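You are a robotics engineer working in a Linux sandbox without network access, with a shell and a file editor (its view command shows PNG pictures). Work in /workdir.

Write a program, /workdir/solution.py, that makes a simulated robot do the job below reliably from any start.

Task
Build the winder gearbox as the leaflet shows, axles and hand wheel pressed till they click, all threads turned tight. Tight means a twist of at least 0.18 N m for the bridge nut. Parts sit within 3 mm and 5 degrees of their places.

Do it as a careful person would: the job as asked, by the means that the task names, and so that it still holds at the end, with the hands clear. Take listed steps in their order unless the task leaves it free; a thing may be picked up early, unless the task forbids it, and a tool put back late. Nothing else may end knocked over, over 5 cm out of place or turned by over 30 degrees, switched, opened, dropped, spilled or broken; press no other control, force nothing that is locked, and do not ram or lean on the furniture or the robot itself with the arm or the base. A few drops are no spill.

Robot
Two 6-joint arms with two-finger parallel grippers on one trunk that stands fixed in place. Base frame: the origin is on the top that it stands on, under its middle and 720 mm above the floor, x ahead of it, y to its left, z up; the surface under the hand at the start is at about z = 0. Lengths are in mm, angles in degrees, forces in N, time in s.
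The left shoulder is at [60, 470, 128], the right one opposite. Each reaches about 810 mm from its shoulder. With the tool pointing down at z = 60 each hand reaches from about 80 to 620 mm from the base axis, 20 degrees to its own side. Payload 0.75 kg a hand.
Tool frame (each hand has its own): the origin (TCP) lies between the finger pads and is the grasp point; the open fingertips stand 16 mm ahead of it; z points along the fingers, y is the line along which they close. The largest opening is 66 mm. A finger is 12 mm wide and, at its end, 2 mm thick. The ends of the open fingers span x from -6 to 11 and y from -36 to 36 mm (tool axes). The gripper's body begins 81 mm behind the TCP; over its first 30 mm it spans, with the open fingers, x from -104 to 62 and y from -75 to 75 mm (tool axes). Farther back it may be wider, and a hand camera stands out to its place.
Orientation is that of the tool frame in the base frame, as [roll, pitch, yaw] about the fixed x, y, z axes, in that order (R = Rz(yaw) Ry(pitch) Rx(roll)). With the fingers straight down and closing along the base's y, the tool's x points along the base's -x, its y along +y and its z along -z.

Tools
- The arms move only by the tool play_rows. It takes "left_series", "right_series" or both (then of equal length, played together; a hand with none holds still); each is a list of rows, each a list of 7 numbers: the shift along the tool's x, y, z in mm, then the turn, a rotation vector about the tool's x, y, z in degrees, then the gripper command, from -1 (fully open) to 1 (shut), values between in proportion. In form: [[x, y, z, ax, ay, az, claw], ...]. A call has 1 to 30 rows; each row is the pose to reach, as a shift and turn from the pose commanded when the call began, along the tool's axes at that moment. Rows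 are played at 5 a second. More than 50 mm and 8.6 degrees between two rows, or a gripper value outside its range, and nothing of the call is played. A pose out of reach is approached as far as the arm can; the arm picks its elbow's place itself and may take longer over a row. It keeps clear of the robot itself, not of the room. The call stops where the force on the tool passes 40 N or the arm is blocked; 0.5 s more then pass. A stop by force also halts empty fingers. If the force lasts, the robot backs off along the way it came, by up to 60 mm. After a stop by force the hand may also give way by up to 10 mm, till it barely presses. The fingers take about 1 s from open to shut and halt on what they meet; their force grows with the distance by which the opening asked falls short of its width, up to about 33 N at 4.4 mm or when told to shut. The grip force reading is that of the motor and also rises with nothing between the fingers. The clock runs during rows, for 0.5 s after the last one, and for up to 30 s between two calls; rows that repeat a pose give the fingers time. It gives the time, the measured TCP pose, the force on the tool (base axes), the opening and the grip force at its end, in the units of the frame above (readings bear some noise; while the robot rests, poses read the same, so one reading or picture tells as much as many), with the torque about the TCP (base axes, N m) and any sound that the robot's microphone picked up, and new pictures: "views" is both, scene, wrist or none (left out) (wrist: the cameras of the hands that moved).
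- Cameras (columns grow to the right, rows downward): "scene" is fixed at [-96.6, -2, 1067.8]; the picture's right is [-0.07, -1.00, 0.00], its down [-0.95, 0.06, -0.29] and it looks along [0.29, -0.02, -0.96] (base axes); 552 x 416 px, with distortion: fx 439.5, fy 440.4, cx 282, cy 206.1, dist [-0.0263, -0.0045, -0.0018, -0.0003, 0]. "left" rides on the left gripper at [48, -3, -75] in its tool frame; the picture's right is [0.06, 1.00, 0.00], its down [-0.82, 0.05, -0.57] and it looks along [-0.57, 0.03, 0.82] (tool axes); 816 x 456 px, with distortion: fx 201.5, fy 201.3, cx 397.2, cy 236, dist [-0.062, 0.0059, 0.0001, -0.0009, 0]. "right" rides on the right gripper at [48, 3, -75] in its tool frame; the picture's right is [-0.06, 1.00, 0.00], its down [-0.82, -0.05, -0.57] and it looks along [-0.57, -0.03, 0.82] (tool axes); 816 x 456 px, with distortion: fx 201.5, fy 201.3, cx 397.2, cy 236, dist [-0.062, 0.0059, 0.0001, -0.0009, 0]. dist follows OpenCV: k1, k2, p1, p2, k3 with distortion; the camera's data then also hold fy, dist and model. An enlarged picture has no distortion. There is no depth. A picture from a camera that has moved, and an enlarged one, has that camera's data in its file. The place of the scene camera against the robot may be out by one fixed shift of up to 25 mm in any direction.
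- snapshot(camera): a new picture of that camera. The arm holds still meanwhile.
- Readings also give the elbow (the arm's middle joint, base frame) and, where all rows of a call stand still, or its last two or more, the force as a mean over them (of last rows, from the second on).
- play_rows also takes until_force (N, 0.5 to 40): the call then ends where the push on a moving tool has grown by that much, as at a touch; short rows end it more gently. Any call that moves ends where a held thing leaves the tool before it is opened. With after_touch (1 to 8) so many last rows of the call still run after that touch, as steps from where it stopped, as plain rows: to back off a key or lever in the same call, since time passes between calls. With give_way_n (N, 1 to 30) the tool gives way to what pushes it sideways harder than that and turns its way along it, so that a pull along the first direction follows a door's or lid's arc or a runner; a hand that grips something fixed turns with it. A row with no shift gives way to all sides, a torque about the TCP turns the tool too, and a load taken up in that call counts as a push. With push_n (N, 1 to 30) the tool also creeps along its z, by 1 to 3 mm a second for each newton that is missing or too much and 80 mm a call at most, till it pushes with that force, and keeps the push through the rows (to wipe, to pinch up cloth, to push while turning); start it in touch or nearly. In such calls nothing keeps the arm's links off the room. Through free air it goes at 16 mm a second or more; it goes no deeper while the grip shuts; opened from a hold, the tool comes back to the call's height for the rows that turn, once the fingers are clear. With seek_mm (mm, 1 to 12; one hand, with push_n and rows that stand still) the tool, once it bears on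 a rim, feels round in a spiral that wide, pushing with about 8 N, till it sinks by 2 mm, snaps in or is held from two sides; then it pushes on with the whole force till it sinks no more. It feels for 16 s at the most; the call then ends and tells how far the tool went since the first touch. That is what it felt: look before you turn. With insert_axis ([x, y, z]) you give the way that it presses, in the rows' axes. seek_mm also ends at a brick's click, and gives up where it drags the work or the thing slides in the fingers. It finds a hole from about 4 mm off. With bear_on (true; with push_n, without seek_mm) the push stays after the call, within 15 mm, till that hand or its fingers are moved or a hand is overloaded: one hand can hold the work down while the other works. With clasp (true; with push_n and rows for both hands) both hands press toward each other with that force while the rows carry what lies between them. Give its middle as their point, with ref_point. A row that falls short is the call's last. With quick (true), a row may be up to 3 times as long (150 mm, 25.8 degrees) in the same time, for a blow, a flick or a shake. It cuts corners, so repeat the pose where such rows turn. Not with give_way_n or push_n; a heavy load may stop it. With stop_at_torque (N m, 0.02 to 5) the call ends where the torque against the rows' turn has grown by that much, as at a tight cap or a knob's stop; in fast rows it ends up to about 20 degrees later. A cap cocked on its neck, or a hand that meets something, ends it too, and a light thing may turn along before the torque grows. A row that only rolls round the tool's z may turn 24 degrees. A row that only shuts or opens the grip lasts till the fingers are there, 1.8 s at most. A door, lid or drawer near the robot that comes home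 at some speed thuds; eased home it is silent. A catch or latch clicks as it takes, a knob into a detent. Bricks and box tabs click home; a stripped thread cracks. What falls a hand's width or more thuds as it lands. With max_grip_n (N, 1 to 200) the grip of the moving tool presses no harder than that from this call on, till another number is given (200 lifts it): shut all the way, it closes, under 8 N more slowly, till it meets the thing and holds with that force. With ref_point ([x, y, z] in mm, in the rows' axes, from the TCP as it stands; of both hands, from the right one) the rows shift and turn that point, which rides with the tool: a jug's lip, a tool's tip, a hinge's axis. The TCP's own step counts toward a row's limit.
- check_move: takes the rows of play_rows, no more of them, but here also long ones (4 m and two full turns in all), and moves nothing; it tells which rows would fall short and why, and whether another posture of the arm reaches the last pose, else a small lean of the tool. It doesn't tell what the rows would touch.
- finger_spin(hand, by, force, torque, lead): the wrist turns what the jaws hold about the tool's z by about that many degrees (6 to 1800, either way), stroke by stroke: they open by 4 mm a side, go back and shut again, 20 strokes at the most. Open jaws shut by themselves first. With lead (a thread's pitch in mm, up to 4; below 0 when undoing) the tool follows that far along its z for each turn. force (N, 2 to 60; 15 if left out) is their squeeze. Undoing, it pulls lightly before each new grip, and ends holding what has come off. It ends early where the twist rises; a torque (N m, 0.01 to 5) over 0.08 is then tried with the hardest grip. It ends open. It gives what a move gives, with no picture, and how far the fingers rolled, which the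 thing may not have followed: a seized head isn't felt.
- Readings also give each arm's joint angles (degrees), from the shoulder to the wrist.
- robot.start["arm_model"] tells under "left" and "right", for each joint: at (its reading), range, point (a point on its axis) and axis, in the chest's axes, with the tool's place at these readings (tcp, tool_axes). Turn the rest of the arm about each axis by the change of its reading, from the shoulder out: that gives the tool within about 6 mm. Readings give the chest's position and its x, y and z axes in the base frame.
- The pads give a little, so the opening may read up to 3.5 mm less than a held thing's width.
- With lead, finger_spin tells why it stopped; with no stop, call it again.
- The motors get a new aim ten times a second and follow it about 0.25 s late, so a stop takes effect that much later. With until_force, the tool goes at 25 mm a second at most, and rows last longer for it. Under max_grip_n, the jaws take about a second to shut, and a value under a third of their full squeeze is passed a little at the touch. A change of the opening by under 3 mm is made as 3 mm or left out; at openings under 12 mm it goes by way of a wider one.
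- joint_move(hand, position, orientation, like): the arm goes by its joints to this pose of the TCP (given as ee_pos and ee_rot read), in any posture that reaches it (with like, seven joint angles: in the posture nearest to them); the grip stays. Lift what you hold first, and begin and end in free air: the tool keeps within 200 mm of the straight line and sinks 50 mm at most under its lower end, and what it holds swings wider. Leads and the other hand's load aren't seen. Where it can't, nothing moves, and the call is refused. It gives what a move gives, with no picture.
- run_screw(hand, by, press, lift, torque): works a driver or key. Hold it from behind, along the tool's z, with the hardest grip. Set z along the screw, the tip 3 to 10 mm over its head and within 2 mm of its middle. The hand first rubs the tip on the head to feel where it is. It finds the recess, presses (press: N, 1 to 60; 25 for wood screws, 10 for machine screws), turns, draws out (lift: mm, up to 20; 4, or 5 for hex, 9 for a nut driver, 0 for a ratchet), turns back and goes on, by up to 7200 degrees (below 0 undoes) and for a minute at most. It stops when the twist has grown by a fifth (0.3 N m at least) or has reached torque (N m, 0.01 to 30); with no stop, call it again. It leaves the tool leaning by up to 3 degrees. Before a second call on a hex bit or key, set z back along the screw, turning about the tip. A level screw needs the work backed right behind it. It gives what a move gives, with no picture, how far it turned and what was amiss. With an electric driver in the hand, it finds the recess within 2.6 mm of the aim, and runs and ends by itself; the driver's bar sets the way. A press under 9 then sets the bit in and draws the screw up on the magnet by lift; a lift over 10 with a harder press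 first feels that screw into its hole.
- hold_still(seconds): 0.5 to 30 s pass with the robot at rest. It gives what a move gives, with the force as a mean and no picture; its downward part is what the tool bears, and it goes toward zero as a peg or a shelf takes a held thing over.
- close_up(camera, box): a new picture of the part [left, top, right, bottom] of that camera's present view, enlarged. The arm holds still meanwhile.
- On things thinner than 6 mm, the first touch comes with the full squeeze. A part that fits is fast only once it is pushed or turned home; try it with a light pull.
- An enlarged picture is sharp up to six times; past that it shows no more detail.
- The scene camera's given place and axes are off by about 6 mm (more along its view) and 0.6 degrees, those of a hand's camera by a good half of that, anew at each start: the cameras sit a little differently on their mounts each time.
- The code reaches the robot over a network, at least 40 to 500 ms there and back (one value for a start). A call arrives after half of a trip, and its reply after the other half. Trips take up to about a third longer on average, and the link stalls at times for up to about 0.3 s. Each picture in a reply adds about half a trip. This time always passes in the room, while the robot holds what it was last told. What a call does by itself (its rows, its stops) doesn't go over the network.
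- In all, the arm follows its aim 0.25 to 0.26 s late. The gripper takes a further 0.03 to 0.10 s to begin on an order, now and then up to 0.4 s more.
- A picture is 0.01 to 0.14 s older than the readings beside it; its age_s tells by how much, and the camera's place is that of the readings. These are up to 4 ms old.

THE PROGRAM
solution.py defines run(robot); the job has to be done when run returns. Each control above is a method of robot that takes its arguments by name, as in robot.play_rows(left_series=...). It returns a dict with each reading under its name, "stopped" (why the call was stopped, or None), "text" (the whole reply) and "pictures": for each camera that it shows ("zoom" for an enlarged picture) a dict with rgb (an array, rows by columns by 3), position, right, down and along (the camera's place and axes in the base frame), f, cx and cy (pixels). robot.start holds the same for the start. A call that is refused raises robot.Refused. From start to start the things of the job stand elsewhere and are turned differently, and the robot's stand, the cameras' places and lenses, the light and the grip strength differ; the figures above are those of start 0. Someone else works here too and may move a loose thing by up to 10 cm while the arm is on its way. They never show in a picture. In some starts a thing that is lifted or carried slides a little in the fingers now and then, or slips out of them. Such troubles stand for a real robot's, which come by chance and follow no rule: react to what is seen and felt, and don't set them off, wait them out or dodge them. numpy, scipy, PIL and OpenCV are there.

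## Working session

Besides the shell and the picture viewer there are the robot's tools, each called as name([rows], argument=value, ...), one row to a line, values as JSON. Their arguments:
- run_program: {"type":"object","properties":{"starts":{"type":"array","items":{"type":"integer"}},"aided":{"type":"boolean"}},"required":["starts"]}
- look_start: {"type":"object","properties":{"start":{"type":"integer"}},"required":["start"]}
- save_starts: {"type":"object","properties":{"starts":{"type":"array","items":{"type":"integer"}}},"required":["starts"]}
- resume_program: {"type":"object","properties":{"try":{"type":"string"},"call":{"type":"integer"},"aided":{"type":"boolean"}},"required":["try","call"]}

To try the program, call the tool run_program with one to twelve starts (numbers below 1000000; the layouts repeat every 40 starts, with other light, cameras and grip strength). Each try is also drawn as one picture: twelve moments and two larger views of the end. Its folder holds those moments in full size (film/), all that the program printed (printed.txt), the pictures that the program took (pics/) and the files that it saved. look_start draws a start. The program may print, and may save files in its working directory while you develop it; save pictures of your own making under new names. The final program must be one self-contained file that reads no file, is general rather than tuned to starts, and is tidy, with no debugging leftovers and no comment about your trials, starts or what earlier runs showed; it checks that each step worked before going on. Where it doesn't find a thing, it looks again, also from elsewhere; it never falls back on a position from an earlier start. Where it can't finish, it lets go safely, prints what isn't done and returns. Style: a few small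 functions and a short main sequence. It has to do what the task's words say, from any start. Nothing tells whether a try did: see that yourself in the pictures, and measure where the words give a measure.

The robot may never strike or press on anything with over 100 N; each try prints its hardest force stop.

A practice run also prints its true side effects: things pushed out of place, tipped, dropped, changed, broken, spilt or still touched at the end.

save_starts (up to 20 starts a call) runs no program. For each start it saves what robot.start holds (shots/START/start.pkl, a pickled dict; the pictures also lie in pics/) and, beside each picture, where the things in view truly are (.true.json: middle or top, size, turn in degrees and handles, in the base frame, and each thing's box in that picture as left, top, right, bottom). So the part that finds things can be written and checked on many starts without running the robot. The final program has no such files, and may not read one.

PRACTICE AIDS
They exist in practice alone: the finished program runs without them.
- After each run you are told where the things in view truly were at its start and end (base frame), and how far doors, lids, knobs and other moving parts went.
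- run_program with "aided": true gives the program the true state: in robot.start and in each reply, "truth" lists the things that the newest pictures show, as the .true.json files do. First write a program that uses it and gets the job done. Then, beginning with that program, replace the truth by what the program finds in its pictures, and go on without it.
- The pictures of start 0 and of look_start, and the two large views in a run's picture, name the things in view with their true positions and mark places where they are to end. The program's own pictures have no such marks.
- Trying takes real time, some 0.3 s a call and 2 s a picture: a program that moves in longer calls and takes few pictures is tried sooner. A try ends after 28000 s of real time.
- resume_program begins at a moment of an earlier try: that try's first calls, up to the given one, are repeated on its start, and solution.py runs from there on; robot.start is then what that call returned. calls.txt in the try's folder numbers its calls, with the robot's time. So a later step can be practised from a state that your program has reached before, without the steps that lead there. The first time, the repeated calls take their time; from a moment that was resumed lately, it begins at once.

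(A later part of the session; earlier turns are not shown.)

```bash
cd /workdir; cat src/d_arm.py
```

```text
# ---------------------------------------------------------------- one arm


class Trouble(Exception):
    """A step went wrong."""


class Arm:
    """Moves in true poses: `fault` holds the offsets of its joints and of its hand."""

    def __init__(self, robot, side, readings):
        self.robot, self.side, self.readings = robot, side, readings
        self.name = "left" if side > 0 else "right"
        self.fault, self.mount = np.zeros(12), MOUNT[side]
        self.astray, self.fingers_seen = True, False
        self.opening, self.command, self.lag = 66.0, None, np.zeros(3)
        self.clicks, self.pops, self.snapped = 0, 0, False

    def call(self, control, **arguments):
        try:
            reply = getattr(self.robot, control)(**arguments)
        except self.robot.Refused as refusal:
            raise Trouble(refusal) from None
        self.readings.update(reply)
        for sound in re.findall("snap|pop", " ".join(re.findall("^heard.*", reply["text"], re.MULTILINE))):
            self.snapped = sound == "snap"
            self.clicks += 1 if self.snapped else -1
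            self.pops += not self.snapped
        return reply

    def reading(self, key):
        return self.readings[f"{self.name}_{key}"]

    @property
    def q(self):
        turn = Rotation.from_euler("xyz", self.reading("ee_rot"), degrees=True).as_rotvec(degrees=True)
        return joints_for(pose(self.reading("ee_pos"), turn), self.side)

    @property
    def T(self):
        return self.tool(self.q, self.fault)

    @property
    def width(self):
        return self.reading("gripper_width")

    @property
    def repose(self):
        """The aims under which the arm stays where it is and pushes on nothing."""
        return self.q + sag(self.q)

    def tool(self, q, fault):
        return tool_at(q + fault[:6], self.side) @ twist(fault[6:])

    def levers(self, point):
        return levers(self.q + self.fault[:6], self.side, point)

    def aim(self, T):
        q = joints_for(T @ inv(twist(self.fault[6:])), self.side) - self.fault[:6]
        return q + sag(q)

    def jump(self, q):
        """Goes to these joint aims by the robot's own planner, which also makes the command known."""
        T = tool_at(q, self.side)
        self.call("joint_move", hand=self.name, position=T[:3, 3].tolist(), like=self.reading("joint angles"),
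                  orientation=Rotation.from_matrix(T[:3, :3]).as_euler("xyz", degrees=True).tolist())
        self.command, self.astray = q, False

    def play(self, keys, **options):
        """Plays joint aims, one a row, with more rows between those that lie too far apart."""
        aims = []
        for a, b in zip([self.command, *keys], keys):
            step = untwist(inv(tool_at(a, self.side)) @ tool_at(b, self.side))
            rows = max(norm(step[:3]) / 45, norm(step[3:]) / 8) if any(a[:5] != b[:5]) else 0
            aims += list(np.linspace(a, b, int(rows) + 2)[1:])
        for first in range(0, len(aims), 30):
            origin, batch = inv(tool_at(self.command, self.side)), aims[first:first + 30]
            rows = [[*untwist(origin @ tool_at(q, self.side)).tolist(), 1 - self.opening / 33] for q in batch]
            reply = self.call("play_rows", **{self.name + "_series": rows}, views="none", **options)
            self.command = batch[-1]
            if reply["stopped"] or "out of reach" in reply["text"]:
                self.command, self.astray = self.q + (0 if reply["stopped"] else sag(self.q)), True
                raise Trouble(reply["stopped"] or f"the {self.name} arm does not reach")

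    def travel(self, T, rest=2):
        """Goes through free air, swinging round the shoulder, the wrist the way its joints allow."""
        if self.astray:
            self.jump(self.repose)
        start, end, axis = self.command, self.aim(T), SHOULDER * [1, self.side, 0]
        a, b = (tool_at(q, self.side)[:3, 3] - axis for q in (start, end))
        ends = np.array([(np.radians(heading(p)), norm(p[:2]), p[2]) for p in (a, b)])
        turn = abs(end - start)
        count = int(max(norm(np.diff(ends, axis=0) * (ends[:, 1].max(), 1, 1)) / 35, turn.max() / 5,
                        turn[[0, 3, 5]].sum() / 7)) + 1
        aims = []
        for share in np.arange(1, count + 1) / count:
            angle, radius, z = ends[0] + (ends[1] - ends[0]) * share
            step = tool_at(start + (end - start) * share, self.side)
            step[:3, 3] = axis + (min(radius * np.cos(angle), max(a[0], b[0], 220)), radius * np.sin(angle), z)
            aims.append(joints_for(step, self.side))
        self.play(aims + [end] * rest)

    def glide(self, T, step=10, rest=2, **options):
        """Goes in a straight line from where the tool is, leading each joint by its friction."""
        origin = self.T
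        way = untwist(inv(origin) @ T)
        count = int(max(norm(way[:3]) / step, norm(way[3:]) / 5)) + 1
        aims = np.array([self.aim(origin @ twist(way * i / count)) for i in range(count + 1)])
        aims = list(aims[1:] + FRICTION * np.clip((aims[1:] - aims[0]) / 0.15, -1, 1))
        self.play(aims + aims[-1:] * rest, **options)

    def lower(self, T, step=5, rest=1):
        """Glides down through free air and learns how far the fingertips trail."""
        self.glide(pose(-self.lag) @ T, step, rest)
        off = carry(self.T, TIP) - carry(T, TIP)
        self.lag = np.clip(self.lag + off * (0.5, 0.5, 0.7), (-2, -2, -5), (2, 2, 5))

    def centre(self, point, target, within):
        """Aims a point of the tool at the target by the wrist alone; returns the shoulder's turn that is left to reach it.

        The joints stick and slip, so the fewer of them move, the truer is the way."""
        aims = np.where(WRIST, self.command, self.repose)
        for _ in range(8):
            place = carry(self.T, point)
            ways = self.levers(place)[[1, 3, 4]]
            drop, *turns = np.linalg.solve(ways.T, target - place)
            off = np.abs(turns) * norm(ways[1:], axis=1)
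            P('  centre', off * np.sign(turns))
            if norm(off) < within:
                break
            aims = aims + np.r_[0, 0, 0, (turns + 0.1 * np.sign(turns)) * (off > within / 2), 0]
            self.play([aims] * 2)
        return drop

    def dip(self, point, target, depth):
        """Sinks a point of the tool past the target by the shoulder alone."""
        drop = self.centre(point, target, 0.6) + depth / norm(self.levers(target)[1])
        self.play([self.repose + (0, lead, 0, 0, 0, 0) for lead in (0, *np.linspace(0.4, FRICTION[1] + drop, 7))])

    def rise(self, z, rest=0):
        """Lifts the fingertips straight up to this height."""
        self.glide(pose(UP * max(15, z - carry(self.T, TIP)[2])) @ self.T, 15, rest)

    def bear(self, base, point, shoulder, friction):
        """Joint aims that go with this aim of the shoulder, and the force with which they bear down on a point.

        The other joints are led from `base` by just what they would yield, so that they drag nothing aside."""
        per_newton = np.degrees(self.levers(point)) @ UP / -1000 / STIFFNESS
        force = max(0, (shoulder - friction - self.repose[1]) / per_newton[1])
        aims = base + force * per_newton
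        aims[1] = shoulder
        return aims, force

    def click(self, point, most):
        """Bears down ever harder till it snaps; returns False if nothing was there to bear on."""
        force, base, floor = 0, self.repose, carry(self.T, TIP)[2] - 8
        shoulder = max(self.command[1], base[1] + FRICTION[1])
        while not self.snapped and force < most and self.reading("ft_force")[2] < 33:
            if carry(self.T, TIP)[2] < floor:
                return False
            shoulder += 0.35
            aims, force = self.bear(base, point, shoulder, FRICTION[1])
            q0 = self.q
            self.play([aims] * 3)
            P('  bear', force, self.q - q0, self.reading('ft_force'), self.reading('moment'), carry(self.T, TIP) - point)
        P('click', self.snapped, force, self.reading('ft_force'), carry(self.T, TIP) - point)
        return True

    def ease(self, point):
        """Takes the load off the way it came, and lifts by the shoulder alone."""
        start, end = self.command[1] - 2 * FRICTION[1], self.repose[1] - FRICTION[1] - 1
        q0 = self.q
        self.play([self.bear(self.repose, point, shoulder, -FRICTION[1])[0] for shoulder in np.linspace(start, end, 8)])
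        P('  ease', self.q - q0, self.reading('ft_force'), carry(self.T, TIP) - point)

    def push(self, force, point):
        """Bears down on a point harder by this force, each joint led by just what it yields."""
        lead = np.degrees(self.levers(point)) @ UP * -force / 1000 / STIFFNESS
        self.play([self.command + lead * share for share in (0.5, 1, 1, 1)])

    def roll(self, angle, step, **options):
        """Turns the last joint alone to this angle; returns whether no torque stopped it."""
        angles = np.linspace(self.command[5], angle, int(abs(angle - self.command[5]) / step) + 2)[1:]
        try:
            self.play([np.r_[self.command[:5], a] for a in angles], **options)
        except Trouble as stop:
            if "torque" not in str(stop):
                raise
            return False
        return True

    def grip(self, opening, **options):
        rows = 2 + int(abs(self.width - opening) / 12)
        self.opening = opening
        self.play([self.command] * rows, **options)

    def look(self, points=None):
        """An enlarged picture that takes in these points, or all that lies below the hand."""
        T, size = self.T @ self.mount, np.array([816, 456])
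        uv = np.array([(198, 5), (596, 223)])
        if points is not None:
            p = carry(inv(T), points)
            xy = np.clip(p[:, :2] / np.maximum(p[:, 2:], 1), -2, 2)
            uv = xy * (1 + BARREL * np.minimum((xy ** 2).sum(1, keepdims=True), 3)) * FOCAL + CENTRE
        half = size / 2 * np.clip(((np.ptp(uv, axis=0) + 10) / size).max(), 1 / 6, 0.8)
        middle = np.clip((uv.min(0) + uv.max(0)) / 2, half, size - half)
        box = [int(round(edge)) for edge in (*(middle - half), *(middle + half))]
        picture = self.call("close_up", camera=self.name, box=box)["pictures"]["zoom"]
        return View(picture, T, Thing("fingers", self.T, shape=Fingers(self.width)))

    def find_fingers(self):
        """Learns how the camera sits on its mount from where it sees the fingers."""
        edges = moved(self.T, Fingers(self.width).edges(None))
        view = self.look(carry(self.T, TIP + [(x, y, 0) for x in (-25, 25) for y in (-60, 60)]))
        moves = np.array([move + UP * z for move in grid(9, 1) for z in np.arange(-15, 16, 1.5)]) @ self.T[:3, :3].T
        best = pose(moves[match(view, edges, moves, 0.7).argmax()])
        found, share = fit(view, best @ self.T @ pose(TIP), moved(best, edges), np.repeat([5, 0.2], 3), (1.5, 1, 0.7))
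        if share > 0.6:
            self.mount, self.fingers_seen = pose(TIP) @ inv(found) @ self.T @ self.mount, True


FOCAL, CENTRE, BARREL = 201.5, (397.2, 236), -0.062
```

```bash
cd /workdir; cat src/h_job.py | head -520
```

```text
# ---------------------------------------------------------------- the bench

Step = namedtuple("Step", "name x z entry")  # a seat on the bed, and the height at which the part meets its pin
LEAFLET = [*(Step("axle", i * PITCH, AXLE_FOOT, BED_TOP) for i in range(-2, 3)),
           Step("short spacer", 0, 16, 70), Step("medium spacer", PITCH, 16, 70), Step("long spacer", 2 * PITCH, 16, 70),
           Step("input gear", -2 * PITCH, 16, 70), Step("double gear", -PITCH, 16, 70), Step("double gear", 0, 25, 70),
           Step("double gear", PITCH, 34, 70), Step("output gear", 2 * PITCH, 43, 70),
           Step("pillar", -STUD_X, 16, 78), Step("pillar", STUD_X, 16, 78), Step("bridge", 0, 64, 78),
           Step("nut", -STUD_X, 70, 78), Step("nut", STUD_X, 70, 78), Step("hand wheel", -2 * PITCH, 75, 83)]


class Bench:
    """The two arms and all that is known to stand on the table."""

    def __init__(self, robot):
        readings = dict(robot.start)
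        self.arms = [Arm(robot, side, readings) for side in (1, -1)]
        self.bed, self.rack = Thing("bed", NOWHERE), Thing("rack", NOWHERE)
        self.backdrop, self.rests, self.tours, self.calibrated = 340, [], 0, False
        self.last, self.loose, self.slack_nuts = LEAFLET[0], 0, 0
        self.things = [self.bed, self.rack, *(Thing("stud", shift(x, 0, BED_TOP), self.bed) for x in (-STUD_X, STUD_X)),
                       *(Thing("axle", shift(38 * i, 0, AXLE_FOOT), self.rack) for i in range(-2, 3)),
                       *(Thing(step.name, NOWHERE) for step in LEAFLET if step.name != "axle")]

    def others(self, part):
        return [thing for thing in self.things if thing is not part]

    def family(self, part):
        """The part and what rides on it, but for what may turn its teeth any way."""
        return [part] + [thing for thing in self.things if thing.base is part and not thing.shape.toothed]

    def is_free(self, place):
        return all(thing.gap(place + UP) > 5 for thing in self.things)

    def held(self, arm):
        return next((thing for thing in self.things if thing.base is arm), None)

    def open_steps(self):
        """What is left to do, in order; the farthest axle hole comes first, so that the nearer ones can pass axles on."""
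        steps = [step for step in LEAFLET if all(thing.step != step for thing in self.things)]
        axles = sorted((step for step in steps if step.name == "axle"),
                       key=lambda step: -norm(carry(self.bed.T, (step.x, 0, 0)) - SHOULDER))
        return axles + steps[len(axles):]

    def unclicked(self):
        fits = [thing for thing in self.things if thing.step and thing.name in ("axle", "hand wheel")]
        return fits if sum(arm.clicks for arm in self.arms) + self.loose < len(fits) else []

    def make_way(self, arm):
        """Parks the other arm; a stop of either arm shifts the commands of both, so both are sent afresh."""
        for other in self.arms:
            parking = downward((250, 470 * other.side, 230), 180)
            if other is not arm and norm((other.T - parking)[:3, 3]) > 40:
                other.travel(parking, rest=0)
                for each in self.arms:
                    each.astray = True

    def tour(self):
        """Pictures of the whole table top, taken from other places each time."""
        aside = (0, 0, 30, -25)[self.tours % 4]
        self.tours += 1
        for arm in [arm for arm in self.arms if not self.held(arm)]:
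            self.make_way(arm)
            arm.opening = 66
            for x, y in ((320, 120), (125, 100), (135, 260), (320, 300), (300, 500)):
                arm.travel(downward((x, (y + aside) * arm.side, 270), 180 + aside), rest=4)
                yield arm.look()


# ---------------------------------------------------------------- handling


def holds(arm, part):
    return abs(arm.width + 1.5 - GRIPS[part.name].width) < 2.7


def approach(move, part, height):
    """The hand's pose with the fingertips so high above the part's foot."""
    yaw = move.pick_yaw
    if part.name == "bridge":
        yaw += wrap(2 * (heading(part.T[:3, 0]) - yaw)) / 2
    return hand_at(part.place + UP * height, yaw, move.lean) @ shift(TIP[0] * (part.name == "nut"), 0, 0)


def hover(bench, move, part):
    bench.make_way(move.arm)
    move.arm.opening = GRIPS[part.name].width + 12
    move.arm.travel(approach(move, part, CLEAR + 5 - part.place[2]), rest=4)


def pick(bench, move, part):
    arm, grip = move.arm, GRIPS[part.name]
    hover(bench, move, part)
    for reach, height, step in ((12, part.shape.height + 8, 20), (3, grip.height, 8)):
        if not locate(bench, arm, part, reach):
            raise Trouble(f"the {part.name} is not where it was")
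        arm.lower(approach(move, part, height), step, rest=4 if reach > 3 else 2)
    arm.grip(0)
    held = inv(arm.T) @ part.T
    P('gripped', arm.width, carry(inv(held), TIP))
    if not holds(arm, part):
        raise Trouble(f"the fingers missed the {part.name}")
    held[1, 3] -= carry(held, UP * grip.height)[1]
    part.origin, part.base, part.at, part.step = part.T, arm, held, None
    part.place_yaw, part.lean = move.place_yaw, move.lean
    arm.glide(pose(UP * 20) @ arm.T, rest=0)
    arm.glide(pose(UP * max(0, CLEAR - part.place[2])) @ arm.T, step=30, rest=0)


def let_go(arm, part, base, T):
    arm.glide(arm.T, rest=0)
    arm.grip(arm.width + 12, max_grip_n=200)
    part.base = base
    part.T = T
    arm.rise(CLEAR + 15, rest=3)


def turned_to_place(part, place):
    """The pose that the held part gets at this place when the hand turns as planned."""
    return pose(place, (0, 0, heading((downward(place, part.place_yaw, part.lean) @ part.at)[:3, 0])))


def set_down(bench, part, T):
    """Stands the held part on the table."""
    arm = part.base
    arm.travel(pose(UP * CLEAR) @ T @ inv(part.at), rest=0)
    arm.glide(pose(UP * 18) @ T @ inv(part.at), step=25, rest=4)
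    see_held(arm.look(part.cage(8)), part)
    arm.lower(pose(UP * 5) @ T @ inv(part.at))
    arm.glide(pose(-UP - arm.lag) @ T @ inv(part.at), step=3)
    let_go(arm, part, None, T)


FEELERS = (0, 0), (0, 0), (1.3, 0), (-1.3, 0), (0, 1.3), (0, -1.3), (2.5, 0), (-2.5, 0), (3.7, 0), (-3.7, 0)


class Fitting:
    """A held part on its way to its seat on the bed."""

    def __init__(self, bench, part, step):
        self.bench, self.arm, self.part, self.step = bench, part.base, part, step
        self.arm.snapped = False

    @property
    def seat(self):
        """The part's pose on the bed: turned as the hand was planned to stand, and so that its teeth mesh."""
        bed, place = self.bench.bed.T, (self.step.x, 0, self.step.z)
        yaw = heading((inv(bed) @ turned_to_place(self.part, carry(bed, place)))[:3, 0]) * (self.part.name != "bridge")
        for gear in self.bench.things if "gear" in self.part.name else ():
            if gear.step and gear.shape.toothed and abs(gear.step.x + PITCH - self.step.x) < 1:
                yaw -= wrap(24 * yaw + 12 * heading(gear.at[:3, 0]) + 180) / 24
        return pose(place, (0, 0, yaw))

    @property
    def height(self):
        return carry(inv(self.bench.bed.T), self.part.place)[2]

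    @property
    def clicked(self):
        return self.part.name == "axle" and self.arm.snapped

    @property
    def entered(self):
        return self.clicked or self.height < self.step.entry - (1.2 if self.part.name == "nut" else 3.5)

    def hand(self, z, turn=0):
        return self.bench.bed.T @ shift(0, 0, z - self.step.z) @ self.seat @ spin(2, turn) @ inv(self.part.at)

    def come_over(self):
        self.bench.make_way(self.arm)
        self.arm.travel(self.hand(max(CLEAR, self.step.entry + 34)), rest=0)

    def line_up(self, above):
        """Holds the part over its seat and looks at both in one picture."""
        arm, part, bed = self.arm, self.part, self.bench.bed
        arm.glide(self.hand(self.step.entry + above), step=12, rest=4)
        if part.name == "input gear":
            arm.grip(0, max_grip_n=3)
        if not holds(arm, part):
            raise Trouble(f"the {part.name} has slipped")
        view = arm.look(np.vstack([part.cage(6), carry(bed.T, grid(42, 84) + (self.step.x, 0, BED_TOP))]))
        see_held(view, part)
        see_bed(self.bench, view)

    def touch(self, aside):
        """Lowers the part onto its pin or hole, so far off the middle."""
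        point, entry = self.part.at[:3, 3], self.step.entry
        self.arm.lower(self.hand(entry + 5) @ shift(*aside, 0), rest=2)
        self.arm.dip(point, carry(self.hand(entry) @ shift(*aside, 0), point), 7)

    def gauge(self):
        """The part rests at the entry's height, which tells how far off it sits along the camera's line of sight."""
        sight = self.part.place - carry(self.arm.T, self.arm.mount[:3, 3])
        tip('gauge', self)
        self.part.T = pose(sight * (self.step.entry - self.height) / sight[2]) @ self.part.T
        self.arm.glide(self.hand(self.step.entry + 14), rest=0)

    def coax(self):
        """Works a part that has caught on the bevel further in."""
        arm = self.arm
        for force in (0, 0, 12, 0) if self.part.name != "input gear" else (0,):
            if self.entered:
                break
            if force:
                arm.glide(arm.T, rest=0)
                arm.push(force, self.part.place)
            else:
                arm.glide(pose(-UP * (3 + max(0, arm.lag[2]))) @ arm.T, step=2)
            tip('coax', self)

    def enter(self):
        """Starts the part on its pin or in its hole, feeling round if it does not go at once."""
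        part = self.part
        for aside in FEELERS:
            self.line_up(30 if part.name == "axle" else 18)
            if part.name == "nut":
                self.touch((0, 4.5))
                self.gauge()
            self.touch(aside)
            tip('enter', self)
            self.coax()
            if part.name == "input gear":
                see_held(self.arm.look(part.cage(12)), part)
            if self.entered:
                return
            if self.height > self.step.entry + 2:
                self.gauge()
        raise Trouble(f"the {part.name} does not go on")

    def drop(self):
        """Lets the part fall the last bit onto its pin, which a push aside would spring out of the bed."""
        arm, entry = self.arm, self.step.entry
        self.line_up(18)
        self.line_up(7)
        for _ in range(8):
            if not 2 < self.height - entry < 5:
                arm.glide(pose(UP * np.clip(entry + 3.5 - self.height, -2, 2)) @ arm.T, step=1)
            point = self.part.at[:3, 3]
            arm.centre(point, carry(self.hand(self.height), point), 0.35)
            tip('drop', self)
            if self.height - entry < 6 and norm(carry(inv(self.bench.bed.T @ self.seat), self.part.place)[:2]) < 0.4:
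                break
        arm.grip(arm.width + 5)

    def sink(self):
        """Lowers the part to its seat; a gear that lands on its neighbour's teeth is lifted and turned a little."""
        for turn, depth in ((0, 1), (5, 1), (-5, 1), (0, 5), (7.5, 5)):
            if turn and self.part.shape.toothed:
                self.arm.glide(self.hand(self.height + 3, turn), step=2, rest=1)
            self.arm.glide(self.hand(self.step.z - depth, turn * self.part.shape.toothed), step=8)
            tip('down' if (turn, depth) == (0, 1) else int(turn), self)
            if self.clicked or self.height < self.step.z + 4:
                return
        raise Trouble(f"the {self.part.name} does not go down")

    def release(self):
        let_go(self.arm, self.part, self.bench.bed, self.bench.bed.T @ self.seat)


THREAD = 2170  # degrees that a nut turns from the top of its stud down to the bridge
TIGHT = 0.27  # N m, with a margin for the reading's noise


def wrench(arm, drag):
    """Leans on the turn degree by degree; returns whether the twist outgrew the wrist's own drag by enough."""
    for _ in range(15):
        arm.roll(arm.command[5] + 1, 2)
        if arm.reading("moment")[2] > drag + TIGHT:
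            return True
    return False


def tighten(arm, nut):
    """Runs the held nut down its stud, stroke by stroke; returns whether it came tight."""
    start, turned, drag = arm.T, 0, [0.15]
    lowering = max(0, carry(inv(nut.T), carry(start, TIP))[2] - 5)
    arm.play([np.r_[arm.aim(pose(-2 * UP) @ start)[:5], arm.command[5]]])
    for _ in range(12):
        begun = arm.q[5]
        try:
            if arm.roll(150, 10.1 if turned < THREAD - 320 else 2.5, stop_at_torque=0.15):
                drag.append(arm.reading("moment")[2])
            elif turned + arm.q[5] - begun > THREAD - 600 and wrench(arm, np.median(drag)):
                P('tight', turned + arm.q[5] - begun, arm.reading('moment')[2], np.array(drag), carry(inv(start), arm.T[:3, 3]))
                return True
        except Trouble as trouble:
            print("Taking the nut afresh:", trouble)
        turned += arm.q[5] - begun
        P('turned', turned, carry(inv(start), arm.T[:3, 3]), arm.reading('ft_force'), arm.reading('moment')[2])
        grasp = pose(-UP * (lowering + min(turned, THREAD) / 360)) @ start
        arm.grip(38)
        if arm.astray:
            arm.rise(CLEAR + 15)
            arm.travel(pose(UP * 20) @ grasp)
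            arm.lower(grasp)
        arm.play([np.r_[arm.aim(pose(-2 * UP) @ grasp)[:5], arm.command[5]]])
        arm.roll(-150, 22)
        arm.grip(0)
        if not holds(arm, nut):
            break
    return False


def press(bench, part):
    """Presses on a part's top with the shut fingertips; returns whether it is home and has stayed so.

    The hand wheel is met with one edge, right on its middle, or the gear under it would pry its axle loose."""
    wheel = part.name == "hand wheel"
    lean, point = (3, TIP + (4, 0, 0)) if wheel else (0, TIP)

    def top(above=0):
        return carry(part.T, UP * (part.shape.height + above))

    def hand(above, aside=0):
        return downward(top(above) + aside, yaw, lean) @ pose(-point)

    _, yaw, arm = min(((*stance(bench, arm, top(), Grip(0, 0), lean, ALL_ROUND, part), arm) for arm in bench.arms), key=first)
    P('press', part.name, part.at[0, 3], arm.name, yaw)
    bench.make_way(arm)
    arm.opening, arm.snapped, pops = 0, False, arm.pops
    arm.travel(hand(35), rest=4)
    view = arm.look(carry(bench.bed.T, grid(42, 84) + (part.at[0, 3], 0, 40)))
    see_bed(bench, view)
    leaning = np.zeros(3) if wheel else see_top(bench, view, part)[1]
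    P('leaning', leaning)
    arm.lower(hand(20, leaning))
    arm.lower(hand(5, leaning), rest=2)
    arm.dip(point, top(1.5) + leaning, 0)
    if norm(leaning) > 2 and arm.click(top(), 3) and not arm.snapped:
        arm.centre(point, top(1), 1)
    met = arm.click(top(), 36 if wheel else 26)
    P('pushed', (carry(arm.T, point) - top()) @ arm.T[:3, :3])
    arm.ease(top())
    arm.rise(CLEAR + 15)
    return met and arm.pops == pops


# ---------------------------------------------------------------- the job


def fetch(bench, step):
    """Takes up a part for this step; what is out of one hand's reach is passed on by way of a stop."""
    for straight in (False, True):
        goal = bench.bed.T @ shift(step.x, 0, step.z)
        parts = [t for t in bench.things if t.name == step.name and not t.step and t.place[2] > NOWHERE[2, 3] / 2]
        if not parts:
            raise Trouble(f"the {step.name} is not to be seen")
        part = min(parts, key=lambda part: best_move(bench, part, part.T, goal, LEANS).cost)
        move = next_move(bench, part, goal, straight)
        P('move', part.name, part.place, move.cost, move.arm.name, move[2:5], move.goal is goal)
        pick(bench, move, part)
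        if move.goal is goal:
            return part
        if part.name == "axle":
            fitting = Fitting(bench, part, LEAFLET[round(carry(inv(bench.bed.T), move.goal[:3, 3])[0] / PITCH) + 2])
            fitting.come_over()
            fitting.enter()
            fitting.release()
            part.step = fitting.step if fitting.clicked else None
        else:
            set_down(bench, part, turned_to_place(part, move.goal[:3, 3]))
    raise Trouble(f"the {step.name} is out of reach")


def install(bench, step):
    part = next(filter(None, map(bench.held, bench.arms)), None) or fetch(bench, step)
    arm, fitting = part.base, Fitting(bench, part, step)
    checkpoint(bench, 'held')
    try:
        fitting.come_over()
        if part.name == "hand wheel":
            fitting.drop()
        else:
            fitting.enter()
        if part.name not in ("input gear", "nut", "hand wheel") and not fitting.clicked:
            fitting.sink()
        if part.name == "axle":
            arm.click(part.place, 19)
    except Trouble as trouble:
        P('SLIP?', trouble, arm.width)
        fell_on = not holds(arm, part) and norm((part.place - carry(bench.bed.T, (step.x, 0, 0)))[:2]) < 10
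        if not (fell_on or fitting.clicked):
            raise
    try:
        if part.name == "nut":
            bench.slack_nuts += 1
            bench.slack_nuts -= tighten(arm, part)
    finally:
        part.step, bench.last = step, step
        fitting.release()
    see_seated(bench, arm, part)


def click_home(bench):
    """Presses what may have come loose, nearest to the last work first, till every fit has clicked and stayed so."""
    covered = any(thing.name == "input gear" and thing.step for thing in bench.things)
    parts = [part for part in bench.unclicked() if not (covered and part.step == LEAFLET[0])]
    for part in sorted(parts, key=lambda part: (abs(part.step.x - bench.last.x), part.name == "axle")):
        for _ in range(4):
            if not bench.unclicked() or press(bench, part):
                break
    if bench.unclicked():
        P('TROUBLE loose')
        bench.loose += 1


def clear_hands(bench):
    """Lifts both hands out of the work and notes what they have lost."""
    for arm in bench.arms:
        part = bench.held(arm)
        if part and not holds(arm, part):
            part.lose()
        if not bench.held(arm):
            arm.grip(min(66, arm.width + 12), max_grip_n=200)
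        if carry(arm.T, TIP)[2] < CLEAR + 60:
            arm.rise(CLEAR + 60)


def build(bench):
    while bench.unclicked() or bench.open_steps():
        checkpoint(bench, 'click' if bench.unclicked() else bench.open_steps()[0])
        if bench.unclicked() and not any(map(bench.held, bench.arms)):
            click_home(bench)
        else:
            install(bench, bench.open_steps()[0])


def work(bench):
    """Builds; after a setback it looks the table over and goes on."""
    for _ in range(LIMIT):
        try:
            if not bench.calibrated:
                calibrate(bench)
            survey(bench)
            build(bench)
            return
        except Trouble as trouble:
            print("Setback:", trouble)
            P('TROUBLE', trouble)
            clear_hands(bench)


def withdraw(bench):
    """Puts back what is still held and parks both hands."""
    clear_hands(bench)
    for part in filter(None, map(bench.held, bench.arms)):
        set_down(bench, part, part.origin)
    bench.make_way(None)


def main(bench):
    for stage in (work, withdraw):
        try:
            stage(bench)
        except Trouble as trouble:
            print("Stopped:", trouble)
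    undone = [f"fitting the {step.name}" for step in bench.open_steps()]
    if bench.loose or bench.unclicked():
        undone.append("clicking every axle and the hand wheel home")
    if bench.slack_nuts:
        undone.append("turning both nuts tight")
    print("Not done: " + ", ".join(undone) if undone else "The gearbox is built.")
    P('DONE' if not undone else 'TROUBLE undone %s' % undone[:2])
```

```bash
cd /workdir; cat src/a_math.py src/b_shapes.py src/c_vision.py
```

```text
import re
from collections import namedtuple
from itertools import product

import cv2
import numpy as np
from numpy.linalg import inv, norm
from scipy.ndimage import gaussian_filter1d
from scipy.optimize import least_squares
from scipy.spatial.transform import Rotation

UP = np.array([0.0, 0.0, 1.0])

# ---------------------------------------------------------------- poses (mm, degrees)


def pose(place=(0, 0, 0), turn=(0, 0, 0)):
    """A 4 x 4 pose from a place and a rotation vector."""
    T = np.eye(4)
    T[:3, :3] = cv2.Rodrigues(np.radians(np.array(turn, float)))[0]
    T[:3, 3] = place
    return T


def shift(x, y, z):
    return pose((x, y, z))


def spin(axis, angle):
    return pose(turn=np.eye(3)[axis] * angle)


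def twist(x):
    return pose(x[:3], x[3:6])


def untwist(T):
    return np.r_[T[:3, 3], Rotation.from_matrix(T[:3, :3]).as_rotvec(degrees=True)]


def carry(T, points):
    return np.asarray(points, float) @ T[:3, :3].T + T[:3, 3]


def unit(v):
    return v / (norm(v, axis=-1, keepdims=True) + 1e-12)


def heading(v):
    return np.degrees(np.arctan2(v[1], v[0]))


def wrap(angle):
    return (angle + 180) % 360 - 180


def downward(place, yaw, lean=0):
    """Fingers down, the camera on the side `yaw`; `lean` tips the fingers away from it."""
    return pose(place, (0, 0, yaw)) @ spin(0, 180) @ spin(1, -lean)


# ---------------------------------------------------------------- arm geometry

SHOULDER = np.array([60.0, 470.0, 128.0])
UPPER_ARM, FOREARM, HAND = np.hypot(300, 60), 300.0, 199.7
CRANK = np.degrees(np.arctan2(60, 300))
STIFFNESS = np.array([0.75, 4.4, 4.0, 0.18, 0.65, 0.18])  # N m per degree
FRICTION = np.array([0.35, 0.65, 0.6, 0.2, 0.2, 0.35])  # degrees that a joint trails its aim
WRIST = np.array([0, 0, 0, 1, 1, 1])
MOUNT = {1: twist([47.6, -2.9, -74.1, -28.07, -26.45, 83.63]),
         -1: twist([48.0, 3.05, -74.7, -26.86, -28.53, 90.21])}


def links(q, side):
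    """The frames after each joint: waist, shoulder, elbow, forearm roll, wrist pitch, tool roll."""
    frames = [pose(SHOULDER * [1, side, 1], (0, 0, q[0]))]
    for step in (spin(1, q[1]), pose((60, 0, 300), (0, q[2] - 90, 0)),
                 pose((FOREARM, 0, 0), (q[3], 0, 0)), spin(1, q[4]),
                 spin(1, 90) @ pose((0, 0, HAND), (0, 0, q[5]))):
        frames.append(frames[-1] @ step)
    return frames


def tool_at(q, side):
    return links(q, side)[-1]


def wrist_of(T, side):
    return T[:3, 3] - HAND * T[:3, 2] - SHOULDER * [1, side, 1]


def joints_for(T, side):
    wrist = wrist_of(T, side)
    span = norm(wrist)

    def corner(a, b, c):
        return np.degrees(np.arccos(np.clip((a * a + b * b - c * c) / (2 * a * b), -1, 1)))

    waist = heading(wrist)
    shoulder = heading((wrist[2], norm(wrist[:2]))) - corner(UPPER_ARM, span, FOREARM) - CRANK
    elbow = 180 - corner(UPPER_ARM, FOREARM, span) + CRANK
    rest = inv(spin(2, waist) @ spin(1, shoulder + elbow - 90)) @ T @ spin(1, -90)
    return np.r_[waist, shoulder, elbow, Rotation.from_matrix(rest[:3, :3]).as_euler("XYX", degrees=True)]


def sag(q):
    """How far each motor's aim must lead its joint to bear the arm's weight."""
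    waist, *_, tool = links(q, 1)
    out, across = tool[:3, 2] @ waist[:3, :2]
    upper, fore = np.sin(np.radians(q[1] + CRANK)), np.sin(np.radians(q[1] + q[2]))
    return np.array([0, -0.45 * upper - 0.9 * fore - 0.3 * out, -0.63 * fore - 0.2 * out,
                     0.6 * across, -0.25 * out, 0])


def levers(q, side, point):
    """Which way and how far this point moves for a degree of each joint."""
    return np.radians([np.cross(frame[:3, axis], point - frame[:3, 3])
                       for frame, axis in zip(links(q, side), (2, 1, 1, 0, 1, 2))])


# ---------------------------------------------------------------- shapes

Tier = namedtuple("Tier", "foot top radius bevel teeth", defaults=(0, None))


def strokes(corners, spacing=1.0):
    """Points along a chain of corners, each with its direction, as rows of six."""
    corners = np.asarray(corners, float)
    rows = []
    for a, b in zip(corners, corners[1:]):
        count = max(1, round(norm(b - a) / spacing))
        rows += [np.r_[a + (b - a) * (i + 0.5) / count, unit(b - a)] for i in range(count)]
    return np.array(rows)


def circle(radius, z, x=0.0):
    a = np.linspace(0, 2 * np.pi, int(20 + 3 * radius), endpoint=False)
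    return np.c_[x + radius * np.cos(a), radius * np.sin(a), z + 0 * a, -np.sin(a), np.cos(a), 0 * a]


def toothed(count, flank, z):
    """The rim of a toothed face with a gap at angle 0; `flank` runs from a tooth's middle on, as (pitches, radius)."""
    pitches, r = np.transpose([(-s, r) for s, r in flank[:0:-1]] + flank)
    angles = 2 * np.pi / count * (np.arange(count)[:, None] + 0.5 + pitches)
    return np.vstack([strokes(np.c_[r * np.cos(a), r * np.sin(a), z + 0 * a], 2) for a in angles])


class Turned:
    """A round part standing on its foot: tiers about a bore with a bevelled mouth."""

    def __init__(self, *tiers, bore=0.0, mouth=0.0):
        self.tiers, self.bore = tiers, bore + mouth
        self.height, self.radius = tiers[-1].top, max(tier.radius for tier in tiers)
        self.half = np.array([self.radius, self.radius, self.height / 2])
        self.face = max(tiers, key=lambda tier: tier.radius).top
        self.patch = circle((bore + tiers[-1].radius) / 2, self.height)[:, :3]
        teeth = [tier.teeth[0] for tier in tiers if tier.teeth]
        self.toothed = bool(teeth)
        self.turns = np.arange(0, 360 / min(teeth), 90 / max(teeth)) if teeth else [0]
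        rims = [circle(self.bore, self.height)] if bore else []
        rims += [circle(bore, self.height - mouth)] if mouth else []
        for foot, top, radius, bevel, teeth in tiers:
            if teeth:
                rims.append(toothed(*teeth, top))
            else:
                rims += [circle(radius, foot), circle(radius - bevel, top)]
                rims += [circle(radius, top - bevel)] if bevel else []
        self.rims = np.vstack(rims)

    def edges(self, eye):
        found = [self.rims]
        for tier in self.tiers:
            for side in (1, -1) if not tier.teeth else ():
                a = np.arctan2(eye[1], eye[0]) + side * np.arccos(min(1, tier.radius / norm(eye[:2])))
                x, y = tier.radius * np.cos(a), tier.radius * np.sin(a)
                found.append(strokes([(x, y, tier.foot), (x, y, tier.top - tier.bevel)], 1.5))
        return np.vstack(found)

    def gap(self, p):
        r, z = np.hypot(p[..., 0], p[..., 1]), p[..., 2]
        outside = [np.max([r - radius, foot - z, z - top, (r - radius + z - top + bevel) / 2], axis=0)
                   for foot, top, radius, bevel, _ in self.tiers]
        return np.maximum(np.min(outside, axis=0), self.bore - r if self.bore else -r - 9)


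class Plate:
    """A slab with rounded corners and circles, as (x, radius), on its top."""

    def __init__(self, length, width, foot, height, corner, circles=()):
        self.half = np.array([length, width, height]) / 2
        self.height = self.face = height
        self.patch, self.turns, self.toothed = circle(10, height)[:, :3], np.arange(-2.1, 2.2, 0.7), False
        x, y = self.half[:2]
        sides = [strokes(ends, 3) for z in (foot, height) for s in (1, -1)
                 for ends in ([(corner - x, s * y, z), (x - corner, s * y, z)],
                              [(s * x, corner - y, z), (s * x, y - corner, z)])]
        self.rims = np.vstack(sides + [circle(radius, height, at) for at, radius in circles])

    def edges(self, eye):
        return self.rims

    def gap(self, p):
        return (abs(p - UP * self.half) - self.half).max(-1)


class Fingers:
    """Both fingers in the tool frame, at some opening."""

    def __init__(self, width):
        self.width = width

    def edges(self, eye):
        return np.vstack([strokes((chain + [0, self.width / 2, 0]) * [1, s, 1])
                          for s in (1, -1) for chain in FINGER_EDGES])

    def gap(self, p):
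        x, y, back = p[..., 0], abs(p[..., 1]) - self.width / 2, TIP[2] - p[..., 2]
        return np.max([-back, back - 100, 0.105 * back - y, y - np.interp(back, (0, 56, 96), (2, 26, 30)),
                       np.interp(back, (0, 70), (TIP[0] - 5, -29)) - x,
                       x - np.interp(back, (0, 54, 70), (TIP[0] + 5, 20, 30))], axis=0)


TIP = np.array([3.1, 0.0, 16.7])
FINGER_EDGES = TIP + [[(5, 2, 0), (10.5, 14.3, -28)], [(5, 0, 0), (-5, 0, 0)], [(-5, 0, 0), (-11.7, 1.85, -20)]]

PITCH, STUD_X, BED_TOP, AXLE_FOOT, REST_TOP = 36.35, 115.0, 16.0, 6.0, 12.0
WHEEL_TEETH = 24, [(0, 25.7), (0.075, 25.7), (0.225, 24), (0.3, 21.5), (0.5, 21.5)]
PINION_TEETH = 12, [(0, 13.7), (0.06, 13.7), (0.225, 12), (0.26, 9.5), (0.5, 9.5)]
LOBES = 12, [(0, 13), (0.3, 11.9), (0.5, 11.7)]


def tube(height):
    return Turned(Tier(0, height, 6.5, 0.4), bore=3.15, mouth=0.6)


SHAPES = {
    "bed": Plate(260, 76.1, 2.6, BED_TOP, 8, [(i * PITCH, 3) for i in range(-2, 3)]
                 + [(i * PITCH, radius) for i in (-2, 2) for radius in (14.15, 16.95)]),
    "bridge": Plate(256, 30, 0, 6, 10, [(x, 3.45) for x in (-STUD_X, -PITCH, 0, PITCH, 2 * PITCH, STUD_X)] + [(-2 * PITCH, 7.45)]),
    "rack": Plate(190, 40, 0, 24, 4), "rest": Plate(170, 46, 0, 12, 2),
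    "stud": Turned(Tier(0, 62, 3, 1.2)),
    "axle": Turned(Tier(1.2, 64, 3, 1.2)),
    "short spacer": tube(9), "medium spacer": tube(18), "long spacer": tube(27), "pillar": tube(48),
    "input gear": Turned(Tier(0, 8, 13.7, 0, PINION_TEETH), Tier(8, 59, 7, 0.4), Tier(59, 67, 5, 0.4),
                         bore=3.15, mouth=0.5),
    "double gear": Turned(Tier(0, 8, 25.7, 0, WHEEL_TEETH), Tier(8, 17, 13.7, 0, PINION_TEETH), bore=3.15),
    "output gear": Turned(Tier(0, 8, 25.7, 0, WHEEL_TEETH), Tier(8, 20, 15.3), bore=3.15),
    "nut": Turned(Tier(0, 4, 6.5), Tier(4, 15, 13, 0, LOBES), bore=3.15),
    "hand wheel": Turned(Tier(0, 15, 21, 2)),
}


NOWHERE = shift(0, 0, -999)


class Thing:
    """A shape at a pose; with a `base`, the pose is reckoned from that thing and rides with it."""

    def __init__(self, name, at, base=None, shape=None):
        self.name, self.at, self.base, self.shape = name, at, base, shape or SHAPES[name]
        self.step = None

    @property
    def T(self):
        return self.at if self.base is None else self.base.T @ self.at

    @T.setter
    def T(self, T):
        self.at = T if self.base is None else inv(self.base.T) @ T

    def lose(self):
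        self.at, self.base, self.step = NOWHERE, None, None

    def gap(self, points):
        """Roughly how far these points lie outside of it."""
        return self.shape.gap(carry(inv(self.T), points))

    @property
    def place(self):
        return self.T[:3, 3]

    def cage(self, margin):
        """The corners of a box round it."""
        x, y = self.shape.half[:2] + margin
        return carry(self.T, [(i * x, j * y, z) for i in (1, -1) for j in (1, -1) for z in (0, self.shape.height)])


# ---------------------------------------------------------------- pictures


class View:
    """A picture taken from the pose T, with the fingers that stand in it."""

    def __init__(self, picture, T, fingers):
        self.rgb = picture["rgb"].astype(np.float32) + 8
        self.f = np.array([picture["f"], picture.get("fy", picture["f"])])
        self.centre = np.array([picture["cx"], picture["cy"]])
        self.T, self.fingers, self.slopes = T, fingers, {}
        self.size, self.white = np.array(self.rgb.shape[1::-1]), np.percentile(self.rgb[::4, ::4], 90, axis=(0, 1))

    def pixels(self, points, camera=None):
        p = carry(inv(self.T if camera is None else camera), points)
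        return np.clip(p[..., :2] / np.maximum(p[..., 2:], 1e-3), -9, 9) * self.f + self.centre

    def sample(self, uv, image=None):
        """Colours at an array of pixels, NaN outside the picture."""
        uv = uv.astype(np.float32)
        return cv2.remap(self.rgb if image is None else image, uv[..., 0], uv[..., 1], cv2.INTER_LINEAR,
                         borderMode=cv2.BORDER_CONSTANT, borderValue=(np.nan,) * 4)

    def plan(self, z):
        """A map of what lies at the height z round the picture's middle: its cells and their log colours."""
        ray = self.T[:3, :3] @ np.r_[(self.size / 2 - self.centre) / self.f, 1]
        cells = self.T[:3, 3] + ray * (z - self.T[2, 3]) / ray[2] + square(270)
        return cells, np.log(self.sample(self.pixels(cells)))

    def hides(self, points, screens):
        """Which points lie outside the picture, or behind the fingers or one of `screens`."""
        rays = points[:, None] + unit(self.T[:3, 3] - points)[:, None] * SIGHT_STEPS[:, None]
        hidden = (abs(self.pixels(points) / self.size - 0.5) > 0.495).any(1)
        for thing in screens:
            hidden |= (thing.gap(rays) < -0.05).any(1)
        return hidden | (self.fingers.gap(rays) < 0.3).any(1)

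    def outline(self, things, screens=()):
        """The edges of these things that should show."""
        found = [moved(thing.T, thing.shape.edges(carry(inv(thing.T), self.T[:3, 3]))) for thing in things]
        edges = np.vstack(found)
        return edges[~self.hides(edges[:, :3], {*things, *screens})]

    def across(self, edges):
        """Each edge point's pixel, the way across the edge there, and the pixels per mm."""
        uv = self.pixels(edges[:, :3])
        along = self.pixels(edges[:, :3] + 0.1 * edges[:, 3:]) - uv
        depth = carry(inv(self.T), edges[:, :3])[:, 2:]
        return uv, unit(along[:, ::-1] * [1, -1]), self.f[0] / np.maximum(depth, 10)


SIGHT_STEPS = np.r_[0.5, 1, 2, 3, np.arange(4, 60, 2), np.arange(60, 260, 5)]


def moved(T, edges):
    return np.c_[carry(T, edges[:, :3]), edges[:, 3:] @ T[:3, :3].T]


def trace(view, edges, reach):
    """Finds each edge within `reach` mm: its pixel, and the way across it, scaled to mm and by trust."""
    uv, normal, scale = view.across(edges)
    offsets = np.arange(-reach - 1, reach + 1, 0.1)
    line = uv[:, None] + (normal * scale)[:, None] * offsets[:, None]
    aside = (normal[:, ::-1] * [1, -1] * scale)[:, None]
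    colours = np.mean([view.sample(line + aside * s) for s in (-0.25, 0, 0.25)], axis=0)
    sigma = max(1.2, 10 / np.median(scale))
    slope = np.nan_to_num(norm(gaussian_filter1d(colours, sigma, axis=1, order=1), axis=2))
    contrast = np.nan_to_num(2.5 * sigma * slope / gaussian_filter1d(colours.mean(2), sigma, axis=1))
    peak = (slope >= np.roll(slope, 1, 1)) & (slope > np.roll(slope, -1, 1)) & (abs(offsets) < reach)
    merit = peak * np.minimum(contrast, 0.3) * np.exp(-(offsets / reach) ** 2)
    rows, best = np.arange(len(uv)), np.clip(merit.argmax(1), 1, len(offsets) - 2)
    a, b, c = (slope[rows, best + i] for i in (-1, 0, 1))
    offset = offsets[best] + 0.1 * np.clip((a - c) / (2 * (a - 2 * b + c) - 1e-9), -1, 1)
    trust = (merit[rows, best] > 0) * np.clip(contrast[rows, best] / 0.15 - 0.3, 0, 1)
    return uv + normal * scale * offset[:, None], normal / scale * trust[:, None]


def fit(view, T, edges, doubt, reaches=(1.5, 1.0, 0.6, 0.4)):
    """Refines the pose T of what has these edges; `doubt` is how far each freedom may be off.

    Returns the pose and the share of the edges that were met."""
    if len(edges) < 12:
        return T, 0.0
    edges, x = moved(inv(T), edges), np.zeros(6)
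    for reach in reaches:
        uv, normal = trace(view, moved(T @ twist(x), edges), reach)

        def misfit(x):
            off = view.pixels(carry(T @ twist(x), edges[:, :3])) - uv
            return np.r_[(off * normal).sum(1), 0.05 * len(edges) ** 0.5 * x / doubt]

        x = least_squares(misfit, x, loss=lambda z: lenient(z, len(edges)), f_scale=reach / 3, max_nfev=20).x
    trust = norm(normal * view.across(moved(T @ twist(x), edges))[2], axis=1)
    return T @ twist(x), np.mean(trust * (abs(misfit(x)[:-6]) < 0.25 * trust))


def lenient(z, count):
    """A loss that forgives outliers among the first `count` residuals only."""
    loss = np.array([z, np.ones_like(z), np.zeros_like(z)])
    t = 1 + z[:count]
    loss[:, :count] = np.log(t), 1 / t, -1 / t ** 2
    return loss


def match(view, edges, moves, blur):
    """How well the picture bears out these edges, shifted by each of `moves`: up to 1."""
    if len(edges) < 12:
        return np.zeros(len(moves))
    _, normal, scale = view.across(edges)
    sigma = max(0.8, round(2 * blur * np.median(scale)) / 2)
    if sigma not in view.slopes:
        smooth = cv2.GaussianBlur(np.log(view.rgb), (0, 0), sigma)
        view.slopes[sigma] = [cv2.Sobel(smooth, -1, i, 1 - i) * sigma * 0.3 for i in (1, 0)]
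    uv = view.pixels(edges[:, :3] + moves[:, None])
    gx, gy = (np.nan_to_num(view.sample(uv, slope)) for slope in view.slopes[sigma])
    across, whole = ((gx * normal[:, :1] + gy * normal[:, 1:]) ** 2).sum(2), (gx ** 2 + gy ** 2).sum(2)
    return ((2 * across - whole) / (whole + 0.08 ** 2)).mean(1)


def grid(reach, step):
    x, y = np.meshgrid(*[np.arange(-reach, reach + step / 2, step)] * 2)
    return np.c_[x.ravel(), y.ravel(), 0 * x.ravel()]


def square(reach):
    """The cells of a map."""
    count = int(reach / 1.5)
    return grid(count * 1.5, 1.5).reshape(2 * count + 1, -1, 3)


def resemblance(field, pattern):
    """How like the pattern a map is round each cell, up to 1."""
    def mean(image, kernel):
        return cv2.filter2D(image.astype(np.float32), -1, kernel / kernel.sum())

    known, filled = ~np.isnan(field), np.nan_to_num(field)
    shares, means, squares = ([mean(image, np.maximum(sign * pattern, 0)) for sign in (1, -1)]
                              for image in (known, filled, filled ** 2))
    seen = np.minimum(*shares) > 0.8
    means, squares = (np.array(sums) / np.maximum(shares, 0.5) for sums in (means, squares))
    return seen * (means[0] - means[1]) / 2 / np.sqrt(abs(squares.mean(0) - means.mean(0) ** 2) + 0.05 ** 2)


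def peaks(cells, scores, count):
    """The highest summits of a map, as (score, place)."""
    summits = np.where(scores >= cv2.dilate(scores, np.ones((11, 11))), scores, -1).ravel()
    return [(summits[i], cells.reshape(-1, 3)[i]) for i in np.argsort(-summits)[:count]]


def first(pair):
    return pair[0]
```

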